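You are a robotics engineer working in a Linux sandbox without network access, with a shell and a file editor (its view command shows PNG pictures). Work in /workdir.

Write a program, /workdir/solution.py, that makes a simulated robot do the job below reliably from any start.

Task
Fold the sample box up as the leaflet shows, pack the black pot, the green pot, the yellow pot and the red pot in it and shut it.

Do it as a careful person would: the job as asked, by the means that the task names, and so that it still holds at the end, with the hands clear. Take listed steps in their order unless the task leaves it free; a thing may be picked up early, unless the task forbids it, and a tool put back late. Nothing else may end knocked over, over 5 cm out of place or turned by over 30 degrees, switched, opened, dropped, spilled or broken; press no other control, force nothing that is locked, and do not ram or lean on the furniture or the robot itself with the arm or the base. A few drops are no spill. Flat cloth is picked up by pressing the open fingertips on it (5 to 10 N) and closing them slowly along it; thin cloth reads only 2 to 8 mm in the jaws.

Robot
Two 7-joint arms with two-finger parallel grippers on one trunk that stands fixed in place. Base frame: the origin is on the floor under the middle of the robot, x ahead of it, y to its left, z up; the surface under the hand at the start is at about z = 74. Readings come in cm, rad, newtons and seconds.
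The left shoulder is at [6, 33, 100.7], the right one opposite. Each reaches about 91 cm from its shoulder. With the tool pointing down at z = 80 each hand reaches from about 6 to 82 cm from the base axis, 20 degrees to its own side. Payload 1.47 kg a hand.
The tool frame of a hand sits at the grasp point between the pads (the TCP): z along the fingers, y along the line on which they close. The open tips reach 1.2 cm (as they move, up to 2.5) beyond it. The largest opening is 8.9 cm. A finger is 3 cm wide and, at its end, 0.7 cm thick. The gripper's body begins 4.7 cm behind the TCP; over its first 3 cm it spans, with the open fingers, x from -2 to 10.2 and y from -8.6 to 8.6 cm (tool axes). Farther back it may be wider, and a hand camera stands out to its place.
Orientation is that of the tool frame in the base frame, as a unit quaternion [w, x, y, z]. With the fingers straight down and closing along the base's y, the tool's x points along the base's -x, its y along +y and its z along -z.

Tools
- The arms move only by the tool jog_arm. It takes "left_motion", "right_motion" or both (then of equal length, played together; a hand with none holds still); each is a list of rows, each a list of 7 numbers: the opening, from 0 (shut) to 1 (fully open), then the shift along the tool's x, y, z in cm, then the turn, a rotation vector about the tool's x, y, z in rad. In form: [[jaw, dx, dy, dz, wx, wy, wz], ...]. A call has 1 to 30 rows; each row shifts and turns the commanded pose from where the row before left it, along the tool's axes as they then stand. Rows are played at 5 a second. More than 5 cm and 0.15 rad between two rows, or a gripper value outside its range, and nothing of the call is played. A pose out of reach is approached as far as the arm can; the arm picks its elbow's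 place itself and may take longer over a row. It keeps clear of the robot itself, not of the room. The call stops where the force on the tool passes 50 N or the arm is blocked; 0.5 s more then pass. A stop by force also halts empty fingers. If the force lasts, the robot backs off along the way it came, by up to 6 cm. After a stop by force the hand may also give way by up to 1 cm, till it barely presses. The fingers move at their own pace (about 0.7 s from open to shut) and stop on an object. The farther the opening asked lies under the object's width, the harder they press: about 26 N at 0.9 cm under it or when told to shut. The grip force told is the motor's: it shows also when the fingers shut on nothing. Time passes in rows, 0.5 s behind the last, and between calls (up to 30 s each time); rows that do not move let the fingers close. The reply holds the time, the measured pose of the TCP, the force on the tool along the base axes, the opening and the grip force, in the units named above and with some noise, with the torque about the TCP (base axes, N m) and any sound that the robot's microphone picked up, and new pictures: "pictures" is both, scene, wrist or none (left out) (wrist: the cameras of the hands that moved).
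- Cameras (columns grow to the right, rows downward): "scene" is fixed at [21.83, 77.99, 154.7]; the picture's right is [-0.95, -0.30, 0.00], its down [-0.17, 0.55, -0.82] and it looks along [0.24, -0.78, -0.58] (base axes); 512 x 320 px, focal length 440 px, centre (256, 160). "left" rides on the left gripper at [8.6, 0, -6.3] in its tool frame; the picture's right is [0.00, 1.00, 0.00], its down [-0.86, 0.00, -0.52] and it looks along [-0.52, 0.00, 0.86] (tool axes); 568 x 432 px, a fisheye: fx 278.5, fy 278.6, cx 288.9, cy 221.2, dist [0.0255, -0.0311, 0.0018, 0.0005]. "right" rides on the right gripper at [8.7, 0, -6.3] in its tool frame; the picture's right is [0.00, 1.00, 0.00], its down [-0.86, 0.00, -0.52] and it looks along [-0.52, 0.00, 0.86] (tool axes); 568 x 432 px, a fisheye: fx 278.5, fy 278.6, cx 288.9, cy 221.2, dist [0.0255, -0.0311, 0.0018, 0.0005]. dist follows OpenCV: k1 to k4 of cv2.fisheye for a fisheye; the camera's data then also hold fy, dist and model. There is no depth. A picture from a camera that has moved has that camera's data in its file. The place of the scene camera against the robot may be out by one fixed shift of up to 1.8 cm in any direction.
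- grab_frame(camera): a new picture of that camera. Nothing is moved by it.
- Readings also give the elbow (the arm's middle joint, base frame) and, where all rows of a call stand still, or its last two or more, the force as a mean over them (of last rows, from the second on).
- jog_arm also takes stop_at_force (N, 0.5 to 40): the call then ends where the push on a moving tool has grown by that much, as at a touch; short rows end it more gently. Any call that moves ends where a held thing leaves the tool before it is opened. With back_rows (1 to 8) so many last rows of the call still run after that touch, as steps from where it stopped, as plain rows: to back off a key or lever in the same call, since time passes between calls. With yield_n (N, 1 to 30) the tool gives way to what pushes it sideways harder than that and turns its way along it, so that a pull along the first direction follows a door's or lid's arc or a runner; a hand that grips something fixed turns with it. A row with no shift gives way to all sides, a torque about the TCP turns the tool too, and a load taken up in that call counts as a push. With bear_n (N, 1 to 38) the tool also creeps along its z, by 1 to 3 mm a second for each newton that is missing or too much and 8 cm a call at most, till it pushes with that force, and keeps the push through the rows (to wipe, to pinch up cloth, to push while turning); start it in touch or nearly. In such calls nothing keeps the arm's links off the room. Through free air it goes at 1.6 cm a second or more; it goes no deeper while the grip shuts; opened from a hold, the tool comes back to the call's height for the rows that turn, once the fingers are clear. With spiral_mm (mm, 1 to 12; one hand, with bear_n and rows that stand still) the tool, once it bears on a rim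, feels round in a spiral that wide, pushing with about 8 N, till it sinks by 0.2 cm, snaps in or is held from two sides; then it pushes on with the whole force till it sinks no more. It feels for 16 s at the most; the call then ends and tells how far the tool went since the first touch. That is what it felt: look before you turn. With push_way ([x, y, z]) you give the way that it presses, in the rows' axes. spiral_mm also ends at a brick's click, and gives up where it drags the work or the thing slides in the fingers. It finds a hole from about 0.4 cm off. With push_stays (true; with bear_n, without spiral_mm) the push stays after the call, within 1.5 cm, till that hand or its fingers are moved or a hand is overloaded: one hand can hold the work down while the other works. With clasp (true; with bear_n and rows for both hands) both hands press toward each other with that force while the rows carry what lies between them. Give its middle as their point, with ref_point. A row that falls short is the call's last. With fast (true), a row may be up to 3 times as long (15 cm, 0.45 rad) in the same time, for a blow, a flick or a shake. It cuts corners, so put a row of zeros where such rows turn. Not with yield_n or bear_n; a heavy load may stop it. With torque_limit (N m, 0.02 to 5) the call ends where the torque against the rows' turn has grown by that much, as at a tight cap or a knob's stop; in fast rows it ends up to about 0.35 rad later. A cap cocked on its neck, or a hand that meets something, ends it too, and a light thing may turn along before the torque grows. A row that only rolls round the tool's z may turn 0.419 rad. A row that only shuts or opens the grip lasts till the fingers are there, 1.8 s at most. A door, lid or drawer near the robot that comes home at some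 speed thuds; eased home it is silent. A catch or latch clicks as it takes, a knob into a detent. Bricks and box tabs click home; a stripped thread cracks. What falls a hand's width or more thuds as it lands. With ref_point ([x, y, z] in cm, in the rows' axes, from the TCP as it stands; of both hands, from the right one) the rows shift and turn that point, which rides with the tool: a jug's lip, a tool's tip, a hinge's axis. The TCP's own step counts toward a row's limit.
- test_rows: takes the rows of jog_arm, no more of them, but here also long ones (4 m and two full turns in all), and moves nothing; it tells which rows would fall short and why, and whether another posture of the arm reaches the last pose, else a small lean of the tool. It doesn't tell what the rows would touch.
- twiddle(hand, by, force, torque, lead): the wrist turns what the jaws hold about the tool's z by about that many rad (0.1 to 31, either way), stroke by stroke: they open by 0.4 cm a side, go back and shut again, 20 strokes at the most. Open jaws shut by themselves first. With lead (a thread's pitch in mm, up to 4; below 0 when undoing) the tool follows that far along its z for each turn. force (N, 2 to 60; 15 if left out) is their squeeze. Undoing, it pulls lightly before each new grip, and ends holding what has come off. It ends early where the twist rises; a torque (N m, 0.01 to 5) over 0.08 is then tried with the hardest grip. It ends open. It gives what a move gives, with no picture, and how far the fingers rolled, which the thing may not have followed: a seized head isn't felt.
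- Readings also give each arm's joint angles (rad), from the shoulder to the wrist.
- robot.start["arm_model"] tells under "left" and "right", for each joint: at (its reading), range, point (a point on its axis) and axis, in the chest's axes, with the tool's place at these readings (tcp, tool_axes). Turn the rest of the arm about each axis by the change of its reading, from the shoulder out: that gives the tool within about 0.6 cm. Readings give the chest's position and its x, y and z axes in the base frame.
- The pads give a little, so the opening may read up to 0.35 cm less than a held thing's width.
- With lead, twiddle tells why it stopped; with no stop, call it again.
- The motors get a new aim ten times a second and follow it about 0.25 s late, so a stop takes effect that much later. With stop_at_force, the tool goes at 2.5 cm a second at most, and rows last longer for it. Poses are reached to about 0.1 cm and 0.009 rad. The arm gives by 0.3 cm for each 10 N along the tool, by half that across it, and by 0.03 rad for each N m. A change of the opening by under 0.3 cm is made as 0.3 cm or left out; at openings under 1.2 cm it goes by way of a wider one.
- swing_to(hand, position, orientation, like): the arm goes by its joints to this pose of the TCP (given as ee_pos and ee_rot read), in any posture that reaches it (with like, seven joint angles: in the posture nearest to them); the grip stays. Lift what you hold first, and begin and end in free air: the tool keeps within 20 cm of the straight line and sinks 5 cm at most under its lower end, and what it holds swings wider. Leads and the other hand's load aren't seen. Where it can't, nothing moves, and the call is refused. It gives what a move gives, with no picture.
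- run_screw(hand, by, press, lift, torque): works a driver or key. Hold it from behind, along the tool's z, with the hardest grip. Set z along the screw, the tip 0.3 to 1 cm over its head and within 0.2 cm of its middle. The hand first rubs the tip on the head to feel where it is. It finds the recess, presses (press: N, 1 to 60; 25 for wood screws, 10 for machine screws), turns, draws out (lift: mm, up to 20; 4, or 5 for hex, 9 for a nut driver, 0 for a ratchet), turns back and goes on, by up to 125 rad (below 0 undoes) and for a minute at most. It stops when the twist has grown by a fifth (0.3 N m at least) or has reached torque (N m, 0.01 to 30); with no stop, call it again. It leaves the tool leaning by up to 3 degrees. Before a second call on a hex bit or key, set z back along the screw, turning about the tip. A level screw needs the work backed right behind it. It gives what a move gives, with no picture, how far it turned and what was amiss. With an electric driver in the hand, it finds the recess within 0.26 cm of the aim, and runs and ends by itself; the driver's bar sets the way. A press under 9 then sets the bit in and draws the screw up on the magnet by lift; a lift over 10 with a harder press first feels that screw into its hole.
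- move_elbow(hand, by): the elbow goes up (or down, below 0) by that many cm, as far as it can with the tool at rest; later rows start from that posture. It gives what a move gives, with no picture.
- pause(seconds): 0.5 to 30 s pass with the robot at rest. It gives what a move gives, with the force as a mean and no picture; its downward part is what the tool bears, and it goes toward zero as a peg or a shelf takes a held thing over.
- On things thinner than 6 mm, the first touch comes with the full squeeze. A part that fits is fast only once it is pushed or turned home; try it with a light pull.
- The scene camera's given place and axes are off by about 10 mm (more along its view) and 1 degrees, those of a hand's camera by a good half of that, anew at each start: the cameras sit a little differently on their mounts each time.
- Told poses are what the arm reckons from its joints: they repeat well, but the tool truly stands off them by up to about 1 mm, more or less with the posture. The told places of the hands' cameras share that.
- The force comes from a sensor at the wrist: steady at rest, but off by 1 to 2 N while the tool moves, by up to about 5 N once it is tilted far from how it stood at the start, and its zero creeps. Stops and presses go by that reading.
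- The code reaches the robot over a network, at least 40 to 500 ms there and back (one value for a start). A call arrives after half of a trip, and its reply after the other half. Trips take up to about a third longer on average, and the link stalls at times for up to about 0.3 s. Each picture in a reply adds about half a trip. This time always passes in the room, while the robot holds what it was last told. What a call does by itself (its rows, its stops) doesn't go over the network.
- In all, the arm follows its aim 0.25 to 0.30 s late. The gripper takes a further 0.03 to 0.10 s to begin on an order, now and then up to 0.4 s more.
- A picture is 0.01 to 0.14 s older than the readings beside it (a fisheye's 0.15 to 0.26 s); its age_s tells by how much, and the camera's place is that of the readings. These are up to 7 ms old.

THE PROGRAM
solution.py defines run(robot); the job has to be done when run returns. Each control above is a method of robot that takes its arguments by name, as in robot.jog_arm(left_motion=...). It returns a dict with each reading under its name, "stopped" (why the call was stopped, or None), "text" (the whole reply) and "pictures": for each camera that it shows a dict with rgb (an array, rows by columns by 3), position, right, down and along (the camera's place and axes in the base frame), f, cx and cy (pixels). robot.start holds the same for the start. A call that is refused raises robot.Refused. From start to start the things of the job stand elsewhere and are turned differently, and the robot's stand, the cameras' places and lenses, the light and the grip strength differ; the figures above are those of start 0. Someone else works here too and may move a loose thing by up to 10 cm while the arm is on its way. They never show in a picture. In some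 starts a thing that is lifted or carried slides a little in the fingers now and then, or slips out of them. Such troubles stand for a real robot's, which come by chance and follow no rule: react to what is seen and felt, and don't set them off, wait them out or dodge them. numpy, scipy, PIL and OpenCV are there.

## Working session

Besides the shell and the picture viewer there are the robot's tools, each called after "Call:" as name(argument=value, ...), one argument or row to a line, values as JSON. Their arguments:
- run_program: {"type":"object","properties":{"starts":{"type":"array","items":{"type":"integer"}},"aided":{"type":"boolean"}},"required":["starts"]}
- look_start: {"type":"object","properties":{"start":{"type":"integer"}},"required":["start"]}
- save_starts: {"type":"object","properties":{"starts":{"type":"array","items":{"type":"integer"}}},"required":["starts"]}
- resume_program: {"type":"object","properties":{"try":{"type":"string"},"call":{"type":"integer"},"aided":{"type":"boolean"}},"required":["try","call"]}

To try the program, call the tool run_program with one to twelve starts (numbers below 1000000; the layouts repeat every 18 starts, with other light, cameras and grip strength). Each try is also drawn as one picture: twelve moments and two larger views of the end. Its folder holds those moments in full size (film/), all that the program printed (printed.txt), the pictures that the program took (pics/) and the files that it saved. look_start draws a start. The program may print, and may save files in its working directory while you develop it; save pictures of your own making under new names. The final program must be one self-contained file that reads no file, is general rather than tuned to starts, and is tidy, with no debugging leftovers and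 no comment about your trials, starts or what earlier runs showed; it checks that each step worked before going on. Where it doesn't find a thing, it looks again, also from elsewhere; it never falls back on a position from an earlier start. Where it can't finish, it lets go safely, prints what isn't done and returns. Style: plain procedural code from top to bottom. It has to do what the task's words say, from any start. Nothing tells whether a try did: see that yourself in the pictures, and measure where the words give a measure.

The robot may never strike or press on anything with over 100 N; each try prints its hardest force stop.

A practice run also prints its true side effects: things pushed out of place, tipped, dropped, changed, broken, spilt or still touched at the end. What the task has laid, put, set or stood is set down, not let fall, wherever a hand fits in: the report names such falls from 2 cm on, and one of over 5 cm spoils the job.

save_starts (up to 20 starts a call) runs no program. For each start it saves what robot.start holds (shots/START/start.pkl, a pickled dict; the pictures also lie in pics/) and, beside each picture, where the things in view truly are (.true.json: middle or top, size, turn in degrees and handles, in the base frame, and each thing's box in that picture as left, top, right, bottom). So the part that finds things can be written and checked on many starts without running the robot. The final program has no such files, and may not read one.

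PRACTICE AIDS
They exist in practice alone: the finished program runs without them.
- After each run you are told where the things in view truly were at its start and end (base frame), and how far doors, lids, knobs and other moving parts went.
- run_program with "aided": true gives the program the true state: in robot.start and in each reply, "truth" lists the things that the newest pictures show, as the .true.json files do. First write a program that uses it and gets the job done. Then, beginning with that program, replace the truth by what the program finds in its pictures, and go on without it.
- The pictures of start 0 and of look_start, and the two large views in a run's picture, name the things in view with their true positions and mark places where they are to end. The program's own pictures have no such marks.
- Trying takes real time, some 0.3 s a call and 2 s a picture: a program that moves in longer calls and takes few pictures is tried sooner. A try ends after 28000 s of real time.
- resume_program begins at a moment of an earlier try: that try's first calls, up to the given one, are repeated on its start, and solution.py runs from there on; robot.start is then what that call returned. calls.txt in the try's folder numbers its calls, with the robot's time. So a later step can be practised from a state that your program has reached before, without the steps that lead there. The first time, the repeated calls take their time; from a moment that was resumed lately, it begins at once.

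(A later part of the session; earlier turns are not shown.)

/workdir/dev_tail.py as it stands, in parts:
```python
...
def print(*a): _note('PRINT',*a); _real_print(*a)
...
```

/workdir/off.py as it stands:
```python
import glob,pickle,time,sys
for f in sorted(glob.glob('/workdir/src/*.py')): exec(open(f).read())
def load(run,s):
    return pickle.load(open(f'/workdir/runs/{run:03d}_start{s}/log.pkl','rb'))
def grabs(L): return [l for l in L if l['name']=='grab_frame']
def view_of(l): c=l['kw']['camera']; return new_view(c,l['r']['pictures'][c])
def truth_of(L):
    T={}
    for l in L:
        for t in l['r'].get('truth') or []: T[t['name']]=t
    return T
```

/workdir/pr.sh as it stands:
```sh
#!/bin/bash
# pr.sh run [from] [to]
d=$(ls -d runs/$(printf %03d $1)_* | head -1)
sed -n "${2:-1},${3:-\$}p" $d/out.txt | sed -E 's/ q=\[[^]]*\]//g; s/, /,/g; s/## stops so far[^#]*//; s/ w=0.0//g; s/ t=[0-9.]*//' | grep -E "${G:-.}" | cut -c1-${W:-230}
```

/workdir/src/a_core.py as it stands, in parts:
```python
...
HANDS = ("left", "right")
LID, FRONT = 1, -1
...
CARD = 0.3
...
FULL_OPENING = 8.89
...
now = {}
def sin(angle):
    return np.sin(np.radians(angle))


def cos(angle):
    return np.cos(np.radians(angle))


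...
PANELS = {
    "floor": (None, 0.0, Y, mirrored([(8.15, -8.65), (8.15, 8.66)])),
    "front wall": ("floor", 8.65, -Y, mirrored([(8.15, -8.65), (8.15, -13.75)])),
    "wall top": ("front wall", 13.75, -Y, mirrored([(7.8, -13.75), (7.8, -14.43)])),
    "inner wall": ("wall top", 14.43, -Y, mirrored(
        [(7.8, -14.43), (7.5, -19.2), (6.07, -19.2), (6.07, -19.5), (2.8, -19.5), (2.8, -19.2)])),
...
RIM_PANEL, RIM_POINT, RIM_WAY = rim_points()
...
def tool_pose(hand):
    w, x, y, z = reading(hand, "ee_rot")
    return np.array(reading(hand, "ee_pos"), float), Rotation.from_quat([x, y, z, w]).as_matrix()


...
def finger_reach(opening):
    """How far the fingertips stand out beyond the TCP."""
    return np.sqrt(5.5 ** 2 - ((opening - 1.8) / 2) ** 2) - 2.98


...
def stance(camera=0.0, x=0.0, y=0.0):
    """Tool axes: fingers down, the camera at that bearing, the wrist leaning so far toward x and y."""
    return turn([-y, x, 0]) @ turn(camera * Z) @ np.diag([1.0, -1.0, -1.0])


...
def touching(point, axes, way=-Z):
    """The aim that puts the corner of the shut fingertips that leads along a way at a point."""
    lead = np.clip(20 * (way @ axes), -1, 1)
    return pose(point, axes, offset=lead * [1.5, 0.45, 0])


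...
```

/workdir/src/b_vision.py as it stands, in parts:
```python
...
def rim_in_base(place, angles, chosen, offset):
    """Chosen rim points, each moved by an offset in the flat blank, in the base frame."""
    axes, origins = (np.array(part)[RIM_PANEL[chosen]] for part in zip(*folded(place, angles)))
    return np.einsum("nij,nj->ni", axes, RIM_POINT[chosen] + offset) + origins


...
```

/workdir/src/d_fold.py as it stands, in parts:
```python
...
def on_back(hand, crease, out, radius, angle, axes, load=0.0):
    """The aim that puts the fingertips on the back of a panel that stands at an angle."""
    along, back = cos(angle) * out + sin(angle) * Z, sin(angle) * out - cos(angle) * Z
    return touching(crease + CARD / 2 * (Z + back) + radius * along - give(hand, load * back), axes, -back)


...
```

View /workdir/runs/040_start6/film.png

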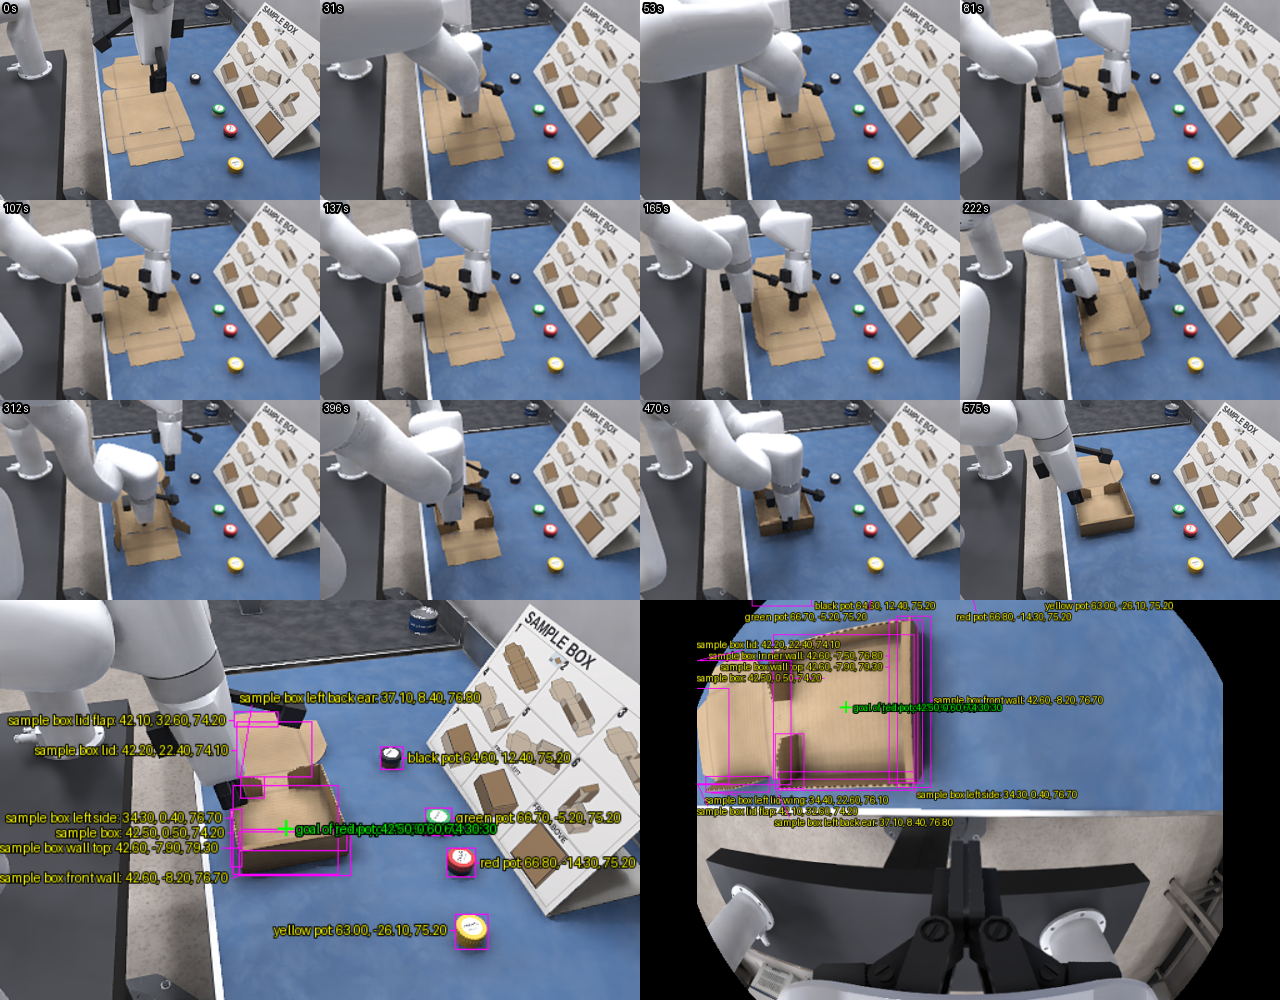

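```bash
cd /workdir; W=250 ./pr.sh 40 17 75 | grep -v -E "TRUE|FIT|go_to" | sed -E 's/(attempt|fold_panel|slide_box|fold_side|hold_down)\.//g; s/ e=\[-?0\.[01],-?0\.[01],-?0\.[01]\]//g'
```

```text
15 come_down.travel | l tip=[2.96,17.58,9.04] F=[0.0,0.0,0.2] | r tip=[-0.1,-2.64,9.0] F=[0.2,-0.2,0.5]
16 come_down.move | l tip=[2.98,17.54,1.62] F=[-0.3,-0.1,0.3] | r tip=[-0.1,-2.61,1.51] F=[0.2,-0.1,0.4]
17 press.move | l tip=[2.98,17.56,0.33] e=[0.4,-0.1,0.7] F=[-0.4,0.4,14.3]
18 press.move | r tip=[-0.14,-2.64,0.29] e=[0.2,0.2,0.7] F=[1.1,-0.1,13.8]
19 move | l tip=[2.41,9.93,0.37] e=[0.5,0.4,0.8] F=[0.8,8.5,15.5] | r tip=[-0.75,-10.48,0.3] e=[0.3,0.4,0.7] F=[0.8,6.4,12.3]
23 come_down.travel | l tip=[2.95,17.49,9.07] F=[-0.3,0.3,0.1] | r tip=[-0.07,-2.65,9.02] F=[0.3,-0.0,0.6]
24 come_down.move | l tip=[2.94,17.49,1.62] F=[0.0,0.4,-0.1] | r tip=[-0.11,-2.68,1.57] F=[0.5,-0.3,0.4]
25 press.move | l tip=[2.94,17.47,0.36] e=[0.4,-0.2,0.8] F=[0.9,-0.2,13.2]
26 press.move | r tip=[-0.13,-2.69,0.3] e=[0.2,0.1,0.7] F=[1.4,0.1,12.5]
27 move | l tip=[2.42,10.0,0.36] e=[0.4,0.4,0.8] F=[0.6,8.7,15.7] | r tip=[-0.82,-10.33,0.28] e=[0.1,0.5,0.7] F=[0.4,5.3,11.8]
35 come_down.travel | l tip=[2.66,-0.11,9.16] F=[-0.2,0.4,0.0] | r tip=[-13.01,0.04,8.94] F=[0.3,-0.1,0.9]
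36 come_down.move | l tip=[2.66,-0.07,2.06] F=[-0.3,0.1,0.1] | r tip=[-13.03,0.03,2.03] e=[0.1,0.0,-0.2] F=[0.3,0.1,0.7]
37 press.move | l tip=[2.6,-0.05,0.8] e=[0.5,-0.5,1.7] F=[-2.3,0.7,29.2]
38 lift_edge.move | r tip=[-13.06,-0.02,0.25] e=[0.2,0.1,0.2] F=[-1.8,-2.0,11.6]
39 lift_edge.move | r tip=[-15.17,0.01,-0.15] e=[0.1,0.0,-0.2] F=[0.3,-0.1,0.8]
40 lift_edge.move | r tip=[-15.07,-0.04,0.01] e=[-0.8,-0.0,-0.3] F=[-14.6,-0.5,1.4]
41 lift_edge.move | r tip=[-15.07,-0.04,0.0] e=[-0.5,-0.0,-0.1] F=[-11.2,-2.5,5.2]
42 lift_edge.move | r tip=[-12.31,-0.18,3.61] e=[0.1,-0.0,-0.2] F=[0.2,0.1,0.9]
PRINT fold_side: the panel's edge slipped off the fingers
47 come_down.travel | l tip=[2.74,-0.08,9.23] F=[-0.2,0.1,-0.2] | r tip=[-13.15,0.05,9.08] F=[0.3,-0.2,0.7]
48 come_down.move | l tip=[2.69,-0.07,2.15] F=[-0.0,0.2,-0.1] | r tip=[-13.16,0.01,2.17] F=[0.3,-0.2,0.6]
49 press.move | l tip=[2.67,0.0,0.79] e=[0.6,-0.5,1.7] F=[-1.7,-1.0,27.3]
50 lift_edge.move | r tip=[-13.26,-0.03,0.28] e=[-0.0,0.1,0.2] F=[-0.7,-0.9,6.2]
51 lift_edge.move | r tip=[-15.33,-0.02,0.05] F=[0.2,0.1,0.5]
52 lift_edge.move | r tip=[-14.68,0.01,0.13] e=[-0.4,0.0,-0.1] F=[-6.1,-0.3,1.3]
53 lift_edge.move | r tip=[-14.67,0.01,0.1] e=[-0.5,0.0,0.1] F=[-9.6,-1.8,7.4]
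54 lift_edge.move | r tip=[-12.04,-0.12,3.67] F=[0.5,-0.3,0.7]
PRINT fold_side: the panel's edge slipped off the fingers
59 come_down.travel | l tip=[2.77,-0.07,9.22] F=[-0.0,0.3,-0.3] | r tip=[-13.1,0.02,9.03] F=[0.3,-0.2,0.5]
60 come_down.move | l tip=[2.74,-0.03,2.11] F=[-0.1,0.1,0.1] | r tip=[-13.08,0.01,2.14] F=[0.1,-0.4,0.9]
61 press.move | l tip=[2.75,-0.02,0.78] e=[0.7,-0.5,1.7] F=[-1.3,-0.2,27.6]
62 lift_edge.move | r tip=[-13.11,0.01,0.26] e=[0.1,0.1,0.2] F=[-0.6,-1.1,8.3]
63 lift_edge.move | r tip=[-15.26,-0.01,-0.05] F=[0.4,0.0,0.6]
64 lift_edge.move | r tip=[-15.17,-0.05,0.01] e=[-0.9,-0.0,-0.2] F=[-15.6,-2.6,2.7]
65 lift_edge.move | r tip=[-15.17,-0.05,0.0] e=[-0.5,-0.0,-0.0] F=[-11.4,-3.0,5.7]
66 lift_edge.move | r tip=[-14.63,-0.01,0.39] e=[-2.1,0.1,-3.4] F=[-1.6,-0.5,1.4] STOP stopped in row 5 (left hand): the force on the tool passed its limit at 50 N (the readings are from after the 
```

```bash
cd /workdir; for r in 30 31 32 33; do echo == $r; G='feel|lift[01]|edge|look L' W=150 ./pr.sh $r | head -16 | sed -E 's/sR=.*iw=[0-9]+//; s/\| //' | paste -s -d'\n' | awk '/look/{printf " %s\n",$0; next}{printf "\n%s",$0}' | grep .; done; echo; G='lift_edge' W=150 ./pr.sh 40 | sed -E 's/(attempt|fold_panel|slide_box|fold_side|hold_down)\.//g' | tail -n +16
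```

```text
== 30
5 feel l tip=[-12.06,23.47,0.29] e=[0.11,-0.06,0.23] 0.5 F=[-1.5,0.8,8.2]
6 lift0 l tip=[-14.06,23.39,0.11] e=[-0.02,-0.1,0.02] 0.3 F=[0.1,0.3,0.0]
7 lift0 l tip=[-13.29,23.43,0.03] e=[-0.55,0.07,0.04] 0.6 F=[-13.6,2.8,11.2]
8 lift1 l tip=[-10.93,23.39,3.48] e=[-0.17,-0.02,-0.07] 0.7 F=[-5.3,1.5,-1.1]    look L  wR=94 box=[0.0,0.0,0.2],0.0,0
18 feel l tip=[-0.06,34.43,0.31] e=[0.08,0.06,0.26] 0.1 F=[-1.9,0.1,7.5]
19 lift0 l tip=[0.04,36.48,0.21] e=[0.04,0.07,0.1] 0.3 F=[0.1,-0.1,0.1]
20 lift0 l tip=[-0.02,35.84,0.04] e=[0.03,0.58,0.45] 0.2 F=[-4.5,9.9,11.5]
21 lift1 l tip=[-0.15,33.32,3.42] e=[0.01,0.18,0.14] 0.2 F=[0.5,3.6,1.3]    look L  flap=122 wR=94 box=[0.0,0.0,0.2],0.0,0
== 31
5 feel l tip=[-12.0,23.54,0.29] e=[0.17,-0.01,0.23] 0.5 F=[0.4,0.7,6.6]
6 lift0 l tip=[-14.13,23.5,0.07] e=[0.01,-0.01,-0.02] 0.4 F=[0.5,0.1,-0.1]
7 edge l tip=[-13.28,23.5,0.14] e=[-0.14,0.06,-0.1] 0.3 F=[-3.0,0.9,0.4]
   edge [-7.45 23.5   0.  ]
8 lift0 l tip=[-13.27,23.55,0.06] e=[-0.78,0.16,-0.07] 1.2 F=[-18.1,0.4,10.2]
9 lift1 l tip=[-10.49,23.4,3.54] e=[0.09,0.01,-0.01] 0.1 F=[0.2,0.2,0.0]
== 32
5 feel l tip=[-12.01,23.54,0.29] e=[0.16,-0.01,0.23] 0.6 F=[0.0,1.3,7.8]
6 lift0 l tip=[-14.1,23.53,0.11] e=[0.04,0.02,0.02] 0.4 F=[0.4,0.0,0.0]
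7 edge l tip=[-13.28,23.49,0.1] e=[-0.14,0.05,-0.1] 0.3 F=[-4.0,-1.7,0.5]
   edge [-7.45 23.5   0.  ]
8 lift0 l tip=[-13.27,23.53,0.04] e=[-0.59,0.12,0.02] 0.8 F=[-16.4,0.0,11.4]
9 lift1 l tip=[-13.25,23.54,0.29] e=[-1.0,0.19,-0.42] 1.6 F=[-16.8,-1.3,-0.5]    look L sR=89 sL=89 eRB=90 eLB=93 wt=87 flap=63 wR=94 wL=3 box=[0.0,0.0,0.2],0.0,0
10 lift1 l tip=[-13.08,23.62,1.06] e=[-1.04,0.26,-0.49] 1.8 F=[-17.9,-1.0,-1.0]    look L sR=89 sL=89 eRB=90 eLB=93 wt=87 flap=63 wR=94 wL=13 box=[0.0,0.0,0.2],-1.0,0
11 lift1 l tip=[-12.7,23.69,1.93] e=[-0.93,0.15,-0.3] 1.6 F=[-19.4,-3.0,3.0]    look L sR=89 sL=89 eRB=90 eLB=93 wt=87 flap=63 wR=94 wL=26 box=[0.0,0.0,0.2],-1.0,0
12 lift1 l tip=[-10.65,23.51,3.32] e=[0.02,0.08,-0.02] 0.3 F=[0.2,0.2,-0.2]    look L  flap=63 wR=94 wL=7 box=[0.0,0.0,0.2],-1.0,0
== 33
5 feel l tip=[-12.01,23.54,0.29] e=[0.16,-0.01,0.23] 0.6 F=[0.0,1.3,7.8]
6 lift0 l tip=[-14.14,23.55,0.08] e=[0.0,0.04,-0.01] 0.3 F=[0.5,0.1,0.0]
7 edge l tip=[-13.27,23.49,0.13] e=[-0.13,0.05,-0.1] 0.3 F=[-4.2,0.6,-0.2]
   edge [-7.44 23.5   0.  ]
8 lift0 l tip=[-13.27,23.53,0.04] e=[-0.52,0.1,0.01] 0.8 F=[-13.0,0.3,8.0]
9 lift1 l tip=[-13.24,23.53,0.3] e=[-0.89,0.15,-0.4] 1.4 F=[-15.3,-1.3,-0.8]    look L sR=89 sL=89 eRB=90 eLB=93 wt=87 flap=63 wR=94 wL=3 box=[0.0,0.0,0.2],0.0,0
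10 lift1 l tip=[-13.1,23.58,1.12] e=[-0.96,0.2,-0.45] 1.7 F=[-16.3,-0.9,-1.5]    look L sR=89 sL=89 eRB=90 eLB=93 wt=87 flap=63 wR=94 wL=14 box=[0.0,0.0,0.2],-1.0,0
11 lift1 l tip=[-12.79,23.56,1.95] e=[-0.95,0.17,-0.32] 1.5 F=[-18.9,-0.3,3.0]    look L sR=89 sL=89 eRB=90 eLB=93 wt=87 flap=63 wR=94 wL=26 box=[0.0,0.0,0.2],-1.0,0
12 lift1 l tip=[-11.5,23.59,3.47] e=[-0.55,0.13,0.24] 0.8 F=[-18.5,1.8,16.8]    look L sR=89 sL=89 eRB=90 eLB=93 wt=87 flap=63 wR=94 wL=54 box=[0.0,0.0,0.2],-1.0,0
    look L  flap=63 wR=94 wL=161 box=[0.0,0.0,0.2],-1.0,0

73 lift_edge.move | r tip=[-13.15,0.04,0.25] e=[0.1,0.1,0.2] F=[-0.9,-0.9,8.1]
74 lift_edge.move | r tip=[-15.24,-0.04,0.04] e=[-0.0,-0.0,-0.0] F=[0.1,-0.2,0.8]
75 lift_edge.move | r tip=[-14.67,0.01,0.01] e=[-0.4,0.0,-0.1] F=[-8.6,-0.5,1.5]
76 lift_edge.move | r tip=[-14.68,0.01,-0.02] e=[-0.5,0.0,0.1] F=[-12.4,-2.1,7.9]
77 lift_edge.move | r tip=[-12.26,0.0,3.6] e=[-0.3,0.2,-0.0] F=[-6.4,0.7,3.8]
78 lift_edge.move | r tip=[-15.06,0.0,3.46] e=[-0.0,0.0,-0.1] F=[-0.3,-0.0,0.7]
89 lift_edge.move | r tip=[13.07,0.08,0.26] e=[0.1,0.2,0.4] F=[-0.4,0.7,5.7]
90 lift_edge.move | r tip=[15.27,0.01,0.15] e=[0.0,0.0,0.1] F=[-0.0,-0.1,0.7]
91 lift_edge.move | r tip=[14.77,0.02,0.13] e=[0.5,-0.1,0.3] F=[8.0,0.1,0.7]
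92 lift_edge.move | r tip=[14.76,0.02,0.04] e=[0.5,-0.1,0.6] F=[6.6,-0.5,3.8]
93 lift_edge.move | r tip=[12.86,0.0,4.03] e=[1.1,-0.0,1.3] F=[14.1,0.6,10.3]
94 lift_edge.move | r tip=[15.11,0.0,3.62] e=[-0.1,0.0,0.1] F=[-0.3,-0.1,0.5]
156 crease_front.lift_edge.move | r tip=[-0.04,-19.14,0.27] e=[0.1,0.1,0.2] F=[-2.8,-0.4,6.5]
157 crease_front.lift_edge.move | r tip=[0.01,-21.24,0.04] e=[0.0,0.0,-0.0] F=[-0.4,-0.4,0.7]
158 crease_front.lift_edge.move | r tip=[-0.02,-20.91,0.1] e=[-0.0,-0.6,-0.0] F=[-1.0,-11.6,1.5]
159 crease_front.lift_edge.move | r tip=[-0.01,-20.91,0.08] e=[-0.0,-0.6,0.2] F=[-3.3,-10.8,8.1]
160 crease_front.lift_edge.move | r tip=[0.02,-18.88,4.05] e=[0.2,-0.8,0.5] F=[-3.1,-15.1,14.2]
161 crease_front.lift_edge.move | r tip=[0.07,-21.21,3.6] e=[0.1,0.1,0.0] F=[-0.6,-0.4,0.6]
192 lift_edge.move | l tip=[-12.02,23.53,0.29] e=[0.1,0.0,0.2] F=[-1.2,2.9,8.4]
193 lift_edge.move | l tip=[-14.1,23.42,0.1] e=[0.0,-0.1,0.0] F=[0.3,0.3,0.2]
194 lift_edge.move | l tip=[-13.29,23.46,0.13] e=[-0.2,0.0,-0.1] F=[-4.3,1.1,0.2]
195 lift_edge.move | l tip=[-13.3,23.47,0.03] e=[-0.5,0.1,0.0] F=[-13.0,-0.1,7.6]
196 lift_edge.move | l tip=[-11.59,23.53,3.47] e=[-0.6,0.1,0.3] F=[-19.5,2.0,17.4]
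197 lift_edge.move | l tip=[-13.61,23.5,2.9] e=[0.1,0.0,-0.1] F=[0.4,-0.0,-0.1]
208 lift_edge.move | l tip=[12.03,23.61,0.37] e=[0.2,0.1,0.4] F=[-1.6,1.2,7.8]
209 lift_edge.move | l tip=[14.1,23.6,0.12] e=[-0.0,0.1,-0.1] F=[-0.0,0.4,0.0]
210 lift_edge.move | l tip=[13.64,23.6,0.26] e=[0.5,0.1,0.2] F=[6.0,0.2,0.2]
211 lift_edge.move | l tip=[13.64,23.6,0.19] e=[0.5,0.1,0.5] F=[6.9,-0.1,3.2]
212 lift_edge.move | l tip=[10.89,23.51,2.59] e=[0.1,-0.0,0.0] F=[0.3,0.4,-0.3]
```

```bash
cd /workdir; cat > clear.py <<'E'
exec(open('/workdir/off.py').read())
# hand as boxes: (x0,x1,y0,y1,h0,h1), h above the shut tip
def hand_boxes(op=0.):
    o=op/2; lift=finger_reach(0)-finger_reach(op); B={}
    for s in (1,-1):
        B[f'pad{s}']=(-1.5,1.5,*sorted((s*o,s*(o+.45))),lift,1+lift)
        B[f'fing{s}']=(-1.5,1.5,*sorted((s*o,s*(o+1.3))),1+lift,4.3+lift)
        B[f'linkA{s}']=(-1.5,1.5,*sorted((s*o*.7,s*(o*.9+2.4))),4.5+lift,5.4+lift)
        B[f'linkB{s}']=(-1.5,1.5,*sorted((s*o*.5,s*(o*.85+3.9))),5.4+lift,6.3+lift)
        B[f'linkC{s}']=(-1.5,1.5,*sorted((0,s*(o*.8+5.2))),6.3+lift,8)
    B.update(palm=(-2.7,2.7,-5.3,5.3,7.2,9),body=(-3.8,3.8,-5.3,5.3,9,14),neck=(-4,4,-4,4,14,22),wrist=(-5.5,5.5,-5.5,5.5,22,32),
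      cam=(7.7,11.4,-2,2,7.7,11),strut=(6,9.5,-1,1,11,14),strut2=(3.8,7,-1,1,14,17),dark=(-5.7,-3.8,-2.5,2.5,9.5,13.3))
    return B
_C={}
def model(op):
    op=round(op*2)/2
    if op not in _C:
        B=hand_boxes(op); A=np.array(list(B.values())); R=finger_reach(0)
        lo=np.c_[A[:,0],A[:,2],R-A[:,5]]; hi=np.c_[A[:,1],A[:,3],R-A[:,4]]; P=[];N=[]
        for i,(l,h) in enumerate(zip(lo,hi)):
            for ax in range(3):
                n=int(np.ceil((h[ax]-l[ax])/1.2))+1
                for a in (0,1):
                    for b in (0,1):
                        p=np.zeros((n,3)); p[:,ax]=np.linspace(l[ax],h[ax],n); p[:,(ax+1)%3]=(l,h)[a][(ax+1)%3]; p[:,(ax+2)%3]=(l,h)[b][(ax+2)%3]; P.append(p); N+=[i]*n
        P=np.vstack(P); _,k=np.unique(P.round(2),axis=0,return_index=True)
        _C[op]=((lo+hi)/2,(hi-lo)/2,P[k],np.array(N)[k],list(B))
    return _C[op]
def sdf(aim,pts,skip=0):
    c,h,_,_,names=model(aim[2]); q=np.abs(((pts-aim[0])@aim[1])[:,None]-c)-h
    d=np.linalg.norm(np.maximum(q,0),axis=2)+np.minimum(q.max(2),0)
    if skip: d[:,[i for i,n in enumerate(names) if n.startswith(skip)]]=99
    i,j=np.unravel_index(d.argmin(),d.shape); return d[i,j],i,names[j]
def hh(a,b):
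    out=[]
    for x,y,f in ((a,b,0),(b,a,1)):
        _,_,P,N,names=model(y[2]); d,i,n=sdf(x,P@y[1].T+y[0]); out.append((round(d,2),(n,names[N[i]])[::1-2*f]))
    return min(out)
def hbox(a,angles,only=None,skip=('pad',)):
    names=list(PANELS); ch=np.array([i for i in range(len(RIM_POINT)) if only is None or names[RIM_PANEL[i]] in only])
    d,i,n=sdf(a,rim_in_base(now['place'],angles,ch,0),skip); return round(d-.15,2),n,names[RIM_PANEL[ch[i]]]
def trajectories(L):
    """per call: list of {hand: aim} for every row"""
    prev=None
    for l in L:
        if l['name']=='jog_arm' and prev is not None:
            cur=dict(prev); n=len(next(v for k,v in l['kw'].items() if k.endswith('motion'))); seq=[]
            for i in range(n):
                for h in HANDS:
                    if h+'_motion' in l['kw']:
                        r=l['kw'][h+'_motion'][i]; p,R,_=cur[h]; cur[h]=(p+R@r[1:4],R@Rotation.from_rotvec(r[4:]).as_matrix(),r[0]*FULL_OPENING)
                seq.append(dict(cur))
            yield l,seq
        if l['name']!='grab_frame':
            now['reply']=l['r']; prev={h:(*tool_pose(h),l['r'][h+'_grip_width']) for h in HANDS}
if __name__=='__main__':
    L=load(int(sys.argv[1]),int(sys.argv[2])); lim=float(sys.argv[3]) if len(sys.argv)>3 else 1.
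    for l,seq in trajectories(L):
        now.update(l['now']); d=min((*hh(s['left'],s['right']),i) for i,s in enumerate(seq))
        if d[0]<lim: print(l['n'],l['tag'],'HH',d,len(seq))
        up=[n for n,a in now['angles'].items() if a>20]
        if up:
            for h in HANDS:
                if h+'_motion' in l['kw']:
                    d=min((*hbox(s[h],now['angles'],up,('pad','fing')),i) for i,s in enumerate(seq))
                    if d[0]<lim/3: print(l['n'],l['tag'],'BOX',h,d,len(seq))
E
python clear.py 40 6 | sed 's/np.float64//g'
```

```text
35 hold_down.come_down.travel HH ((0.39), ('dark', 'cam'), 5) 8
36 hold_down.come_down.move HH ((0.27), ('dark', 'cam'), 14) 16
37 hold_down.press.move HH ((0.01), ('dark', 'cam'), 6) 10
38 fold_panel.lift_edge.move HH ((0.1), ('dark', 'cam'), 0) 5
39 fold_panel.lift_edge.move HH ((0.03), ('dark', 'cam'), 0) 7
42 fold_panel.lift_edge.move HH ((-0.02), ('dark', 'cam'), 18) 21
43 look.go_to_lookouts.travel HH ((-0.29), ('dark', 'cam'), 0) 13
47 hold_down.come_down.travel HH ((0.51), ('dark', 'cam'), 5) 8
48 hold_down.come_down.move HH ((0.4), ('dark', 'cam'), 14) 16
49 hold_down.press.move HH ((0.07), ('dark', 'cam'), 6) 10
50 fold_panel.lift_edge.move HH ((0.26), ('dark', 'cam'), 0) 5
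51 fold_panel.lift_edge.move HH ((0.22), ('dark', 'cam'), 0) 7
54 fold_panel.lift_edge.move HH ((-0.25), ('dark', 'cam'), 18) 21
55 look.go_to_lookouts.travel HH ((-0.48), ('dark', 'cam'), 0) 13
59 hold_down.come_down.travel HH ((0.46), ('dark', 'cam'), 5) 8
60 hold_down.come_down.move HH ((0.41), ('dark', 'cam'), 14) 16
61 hold_down.press.move HH ((0.08), ('dark', 'cam'), 6) 10
62 fold_panel.lift_edge.move HH ((0.26), ('dark', 'cam'), 0) 5
63 fold_panel.lift_edge.move HH ((0.14), ('dark', 'cam'), 0) 7
66 fold_panel.lift_edge.move HH ((0.19), ('dark', 'cam'), 18) 21
70 hold_down.come_down.travel HH ((0.53), ('dark', 'cam'), 5) 8
71 hold_down.come_down.move HH ((0.45), ('dark', 'cam'), 13) 16
72 hold_down.press.move HH ((0.19), ('dark', 'cam'), 6) 10
73 fold_panel.lift_edge.move HH ((0.33), ('dark', 'cam'), 0) 5
74 fold_panel.lift_edge.move HH ((0.21), ('dark', 'cam'), 0) 7
77 fold_panel.lift_edge.move HH ((-0.18), ('dark', 'cam'), 18) 21
78 fold_panel.lift_edge.move HH ((0.31), ('dark', 'cam'), 0) 3
80 fold_side.fold_panel.move HH ((0.18), ('dark', 'body'), 12) 15
87 hold_down.come_down.move BOX left ((0.13), 'linkC-1', 'near side', 15) 17
88 hold_down.press.move BOX left ((-1.0), 'palm', 'near side', 5) 10
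104 hold_down.come_down.move BOX left ((0.15), 'linkB-1', 'near side', 15) 17
105 hold_down.press.move BOX left ((-1.02), 'palm', 'near side', 6) 9
107 fold_side.fold_panel.move HH ((0.83), ('body', 'dark'), 12) 15
133 hold_down.press.move BOX left ((0.11), 'linkB-1', 'near back ear', 6) 9
153 hold_down.press.move BOX left ((0.28), 'palm', 'near back ear', 5) 8
189 hold_down.come_down.travel HH ((-0.07), ('cam', 'dark'), 7) 11
190 hold_down.come_down.move HH ((-0.08), ('cam', 'dark'), 11) 16
191 hold_down.press.move HH ((-0.15), ('cam', 'dark'), 6) 11
192 fold_panel.lift_edge.move HH ((-0.04), ('cam', 'dark'), 0) 5
193 fold_panel.lift_edge.move HH ((-0.03), ('cam', 'dark'), 0) 7
194 fold_panel.lift_edge.move HH ((0.8), ('cam', 'dark'), 3) 6
195 fold_panel.lift_edge.move HH ((0.58), ('cam', 'dark'), 0) 3
196 fold_panel.lift_edge.move HH ((-0.42), ('cam', 'dark'), 18) 21
197 fold_panel.lift_edge.move HH ((0.14), ('cam', 'dark'), 0) 3
198 fold_panel.push_up.move HH ((0.94), ('cam', 'dark'), 11) 16
199 fold_wing.fold_panel.move HH ((0.13), ('body', 'dark'), 12) 15
207 hold_down.press.move BOX right ((-0.92), 'linkC1', 'near wing', 8) 11
```

```bash
cd /workdir; cat > t7.py <<'E'
exec(open('clear.py').read().split("if __name__")[0])
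now.update(table=74.,mirror=1,place=np.array([45.,0,0]),angles=dict.fromkeys(PANELS,0.))
def give(h,l): return 0*Z
def test(name,side,end,mid,w,r,beyond,hx,hst,lean,up):
    _,dist,out,_=PANELS[name]; crease=dist*out+mid*Y
    H=touching([hx,mid,CARD],hst); st=lambda a:stance(0,side*np.interp(a,[60,120],[0,lean]))
    res=[];rb=[];rp=[]
    for a in np.arange(0,beyond+1,6):
        if a<=80: P=touching(crease+w*cos(a)*out+max(0,w*sin(a)-(1.4 if a>54 else 0))*Z,st(a),-out)
        else: P=on_back(0,crease,out,r,a,st(a))
        A={**dict.fromkeys(PANELS,0.),**up,name:a}
        res.append((*hh(H,P),a)); rb.append((*hbox(H,A,[*up,name]),a)); rp.append((*hbox(P,A,[*up,name],('pad','fing')),a))
    print(name,hx,lean,min(res),min(rb),min(rp))
body={n:90. for n in PANELS if n.endswith(('side','ear')) or n in('front wall','wall top','inner wall')}
for lean in (15,20):
    test('near side',-1,FRONT,0,5,3.6,147,7.3,stance(0,10,15),lean,{})
    for hx in (-2.5,-3.5): test('far side',1,FRONT,0,5,3.6,147,hx,stance(-90,0,15),lean,{'near side':87})
    test('near wing',-1,LID,23.5,4.3,3,162,7,stance(0,10,-15),lean,body)
    for hx in (-2.5,-3.5): test('far wing',1,LID,23.5,4.3,3,162,hx,stance(90,0,-15),lean,{**body,'near wing':94})
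E
python t7.py | sed 's/np.float64//g; s/np.int64//g'
```

```text
near side 7.3 15 ((-0.12), ('dark', 'cam'), (144)) ((8.56), 'fing1', 'near side', (144)) ((2.8), 'linkA1', 'near side', (60))
far side -2.5 15 ((0.93), ('body', 'dark'), (144)) ((1.28), 'linkC1', 'near side', (0)) ((2.8), 'linkA1', 'far side', (60))
far side -3.5 15 ((1.93), ('body', 'dark'), (144)) ((0.94), 'linkB1', 'near side', (0)) ((2.8), 'linkA1', 'far side', (60))
near wing 7 15 ((-0.83), ('dark', 'cam'), (156)) ((7.7), 'fing1', 'near wing', (162)) ((2.82), 'linkA1', 'near wing', (60))
far wing -2.5 15 ((0.52), ('body', 'dark'), (162)) ((1.35), 'linkB-1', 'near wing', (0)) ((2.82), 'linkA1', 'far wing', (60))
far wing -3.5 15 ((1.52), ('body', 'dark'), (162)) ((0.95), 'linkB-1', 'near wing', (0)) ((2.82), 'linkA1', 'far wing', (60))
near side 7.3 20 ((0.87), ('dark', 'cam'), (144)) ((8.56), 'fing1', 'near side', (144)) ((2.8), 'linkA1', 'near side', (60))
far side -2.5 20 ((1.83), ('body', 'dark'), (144)) ((1.28), 'linkC1', 'near side', (0)) ((2.8), 'linkA1', 'far side', (60))
far side -3.5 20 ((2.83), ('body', 'dark'), (144)) ((0.94), 'linkB1', 'near side', (0)) ((2.8), 'linkA1', 'far side', (60))
near wing 7 20 ((-1.35), ('dark', 'cam'), (162)) ((7.7), 'fing1', 'near wing', (162)) ((2.82), 'linkA1', 'near wing', (60))
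far wing -2.5 20 ((-0.98), ('body', 'dark'), (162)) ((1.35), 'linkB-1', 'near wing', (0)) ((2.82), 'linkA1', 'far wing', (60))
far wing -3.5 20 ((0.02), ('body', 'dark'), (162)) ((0.95), 'linkB-1', 'near wing', (0)) ((2.82), 'linkA1', 'far wing', (60))
```

```bash
cd /workdir; cat > t7.py <<'E'
exec(open('clear.py').read().split("if __name__")[0])
now.update(table=74.,mirror=1,place=np.array([45.,0,0]),angles=dict.fromkeys(PANELS,0.))
def give(h,l): return 0*Z
def test(name,side,end,mid,w,r,beyond,hx,hy,hs,lean,ly,up):
    _,dist,out,_=PANELS[name]; crease=dist*out+mid*Y
    H=touching([hx,mid-end*hy,CARD],stance(hs[0]*end,hs[1],-hs[2]*end)); st=lambda a:stance(0,*np.interp(a,[60,120],[0,1])*np.array([side*lean,end*ly]))
    res=[];rb=[];rp=[]
    for a in [*np.arange(0,beyond,18),beyond]:
        if a<=80: P=touching(crease+w*cos(a)*out+max(0,w*sin(a)-(1.4 if a>54 else 0))*Z,st(a),-out)
        else: P=on_back(0,crease,out,r,a,st(a))
        A={**dict.fromkeys(PANELS,0.),**up,name:a}
        res.append((*hh(H,P),a)); rb.append((*hbox(H,A,[*up,name]),a)); rp.append((*hbox(P,A,[*up,name],('pad','fing')),a))
    print(name,hx,hy,hs,lean,ly,min(res),min(rb)[0],min(rp)[0])
body={n:90. for n in PANELS if n.endswith(('side','ear')) or n in('front wall','wall top','inner wall')}
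for hs in ((0,10,20),(20,10,20),(30,10,20),(30,15,20),(45,10,20)):
    test('near side',-1,FRONT,0,5,3.6,147,7.3,1,hs,12,12,{})
    test('near wing',-1,LID,23.5,4.3,3,162,7,1,hs,12,12,body)
for hs in ((90,0,15),(90,0,20),(60,0,15),(70,-5,15)):
    test('far side',1,FRONT,0,5,3.6,147,-3,1,hs,12,12,{'near side':87})
    test('far wing',1,LID,23.5,4.3,3,162,-3,1,hs,12,12,{**body,'near wing':94})
E
python t7.py | sed 's/np.float64//g; s/np.int64//g'
```

```text
near side 7.3 1 (0, 10, 20) 12 12 ((0.96), ('body', 'cam'), 147) 8.39 2.71
near wing 7 1 (0, 10, 20) 12 12 ((0.32), ('body', 'cam'), 162) 6.71 2.72
near side 7.3 1 (20, 10, 20) 12 12 ((0.46), ('body', 'cam'), 147) 8.16 2.71
near wing 7 1 (20, 10, 20) 12 12 ((-0.1), ('body', 'cam'), 162) 5.33 2.72
near side 7.3 1 (30, 10, 20) 12 12 ((1.2), ('body', 'cam'), 147) 9.8 2.71
near wing 7 1 (30, 10, 20) 12 12 ((0.5), ('body', 'cam'), 162) 5.81 2.72
near side 7.3 1 (30, 15, 20) 12 12 ((1.53), ('body', 'cam'), 147) 8.04 2.71
near wing 7 1 (30, 15, 20) 12 12 ((0.84), ('palm', 'cam'), 162) 4.76 2.72
near side 7.3 1 (45, 10, 20) 12 12 ((1.81), ('body', 'cam'), 147) 9.64 2.71
near wing 7 1 (45, 10, 20) 12 12 ((1.04), ('body', 'cam'), 162) 6.85 2.72
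far side -3 1 (90, 0, 15) 12 12 ((0.78), ('body', 'dark'), 147) 1.11 2.71
far wing -3 1 (90, 0, 15) 12 12 ((0.48), ('body', 'dark'), 162) 1.07 2.72
far side -3 1 (90, 0, 20) 12 12 ((0.81), ('body', 'dark'), 147) 0.95 2.71
far wing -3 1 (90, 0, 20) 12 12 ((0.5), ('body', 'dark'), 162) 0.94 2.72
far side -3 1 (60, 0, 15) 12 12 ((-0.31), ('cam', 'dark'), 147) 1.75 2.71
far wing -3 1 (60, 0, 15) 12 12 ((-0.48), ('cam', 'dark'), 162) 1.63 2.72
far side -3 1 (70, -5, 15) 12 12 ((0.47), ('body', 'dark'), 147) 1.12 2.71
far wing -3 1 (70, -5, 15) 12 12 ((0.1), ('body', 'dark'), 162) 1.0 2.72
```

```bash
cd /workdir; cat > t7.py <<'E'
exec(open('clear.py').read().split("if __name__")[0])
now.update(table=74.,mirror=1,place=np.array([45.,0,0]),angles=dict.fromkeys(PANELS,0.))
def give(h,l): return 0*Z
def test(name,side,end,mid,w,r,beyond,hx,hy,hs,lean,ly,up,py):
    _,dist,out,_=PANELS[name]; crease=dist*out+mid*Y
    H=touching([hx,mid-end*hy,CARD],stance(hs[0]*end,hs[1],-hs[2]*end)); st=stance(0,side*lean,end*ly)
    res=[];rb=[];rp=[];r0=[]
    for a in [0,20,40,54,55,70,80,90,110,130,beyond]:
        if a<=54: P=touching(crease+w*cos(a)*out+w*sin(a)*Z,stance(),-out)
        elif a<=80: P=touching(crease+py*end*Y+w*cos(a)*out+max(0,w*sin(a)-1.4)*Z,stance(0,0,end*ly),-out)
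        else: P=on_back(0,crease+py*end*Y,out,r,a,stance(0,side*lean*min(1,(a-80)/40),end*ly))
        A={**dict.fromkeys(PANELS,0.),**up,name:a}
        (r0 if a<=54 else res).append((*hh(H,P),a)); rb.append((*hbox(H,A,[*up,name]),a)); rp.append((*hbox(P,A,[*up,name],('pad','fing')),a))
    print(name,hx,hy,hs,lean,ly,min(r0)[0],min(res),min(rb)[0],min(rp)[0])
body={n:90. for n in PANELS if n.endswith(('side','ear')) or n in('front wall','wall top','inner wall')}
for lean,ly in ((0,15),(10,15),(10,20)):
  for hs in ((0,10,15),(0,10,20),(0,0,20)):
    test('near side',-1,FRONT,0,5,3.6,147,7,2,hs,lean,ly,{},6)
    test('near wing',-1,LID,23,4.3,3,162,7,2,hs,lean,ly,body,3.5)
  for hs in ((90,0,15),(0,-10,10)):
    test('far side',1,FRONT,0,5,3.6,147,-3,2,hs,lean,ly,{'near side':87},6)
    test('far wing',1,LID,23,4.3,3,162,-3,2,hs,lean,ly,{**body,'near wing':94},3.5)
E
python t7.py | sed 's/np.float64//g; s/np.int64//g; s/[()]//g' | tr -d "',"
```

```text
near side 7 2 0 10 15 0 15 2.83 4.13 palm cam 147 8.09 2.38
near wing 7 2 0 10 15 0 15 1.95 1.51 palm cam 162 6.02 2.69
near side 7 2 0 10 20 0 15 2.91 4.84 palm cam 147 8.09 2.38
near wing 7 2 0 10 20 0 15 2.07 2.2 linkC-1 cam 162 5.3 2.69
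near side 7 2 0 0 20 0 15 2.67 4.86 palm cam 147 7.57 2.38
near wing 7 2 0 0 20 0 15 1.82 2.2 palm cam 162 5.31 2.69
far side -3 2 90 0 15 0 15 4.59 2.01 cam dark 147 1.11 2.38
far wing -3 2 90 0 15 0 15 3.75 0.31 body body 162 1.07 2.69
far side -3 2 0 -10 10 0 15 -0.13 2.72 body body 147 3.03 2.38
far wing -3 2 0 -10 10 0 15 -1.01 0.76 cam linkC1 130 3.13 2.69
near side 7 2 0 10 15 10 15 2.83 4.78 body cam 147 8.09 2.38
near wing 7 2 0 10 15 10 15 1.95 2.25 body cam 162 6.02 2.69
near side 7 2 0 10 20 10 15 2.91 5.6 palm cam 147 8.09 2.38
near wing 7 2 0 10 20 10 15 2.07 2.91 palm cam 162 5.3 2.69
near side 7 2 0 0 20 10 15 2.67 5.63 body cam 147 7.57 2.38
near wing 7 2 0 0 20 10 15 1.82 3.0 palm cam 162 5.31 2.69
far side -3 2 90 0 15 10 15 4.59 3.45 body body 147 1.11 2.38
far wing -3 2 90 0 15 10 15 3.75 2.02 body body 162 1.07 2.69
far side -3 2 0 -10 10 10 15 -0.13 3.25 cam linkC-1 130 3.03 2.38
far wing -3 2 0 -10 10 10 15 -1.01 0.77 cam linkC1 110 3.13 2.69
near side 7 2 0 10 15 10 20 2.83 5.54 body cam 147 8.09 2.27
near wing 7 2 0 10 15 10 20 1.95 2.96 palm cam 162 6.02 2.67
near side 7 2 0 10 20 10 20 2.91 6.31 palm cam 147 8.09 2.27
near wing 7 2 0 10 20 10 20 2.07 3.6 palm cam 162 5.3 2.67
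near side 7 2 0 0 20 10 20 2.67 6.39 body cam 147 7.57 2.27
near wing 7 2 0 0 20 10 20 1.82 3.71 palm cam 162 5.31 2.67
far side -3 2 90 0 15 10 20 4.59 3.73 cam dark 147 1.11 2.27
far wing -3 2 90 0 15 10 20 3.75 2.21 body body 162 1.07 2.67
far side -3 2 0 -10 10 10 20 -0.13 3.91 cam linkC-1 130 3.03 2.27
far wing -3 2 0 -10 10 10 20 -1.01 1.42 cam linkC1 130 3.13 2.67
```

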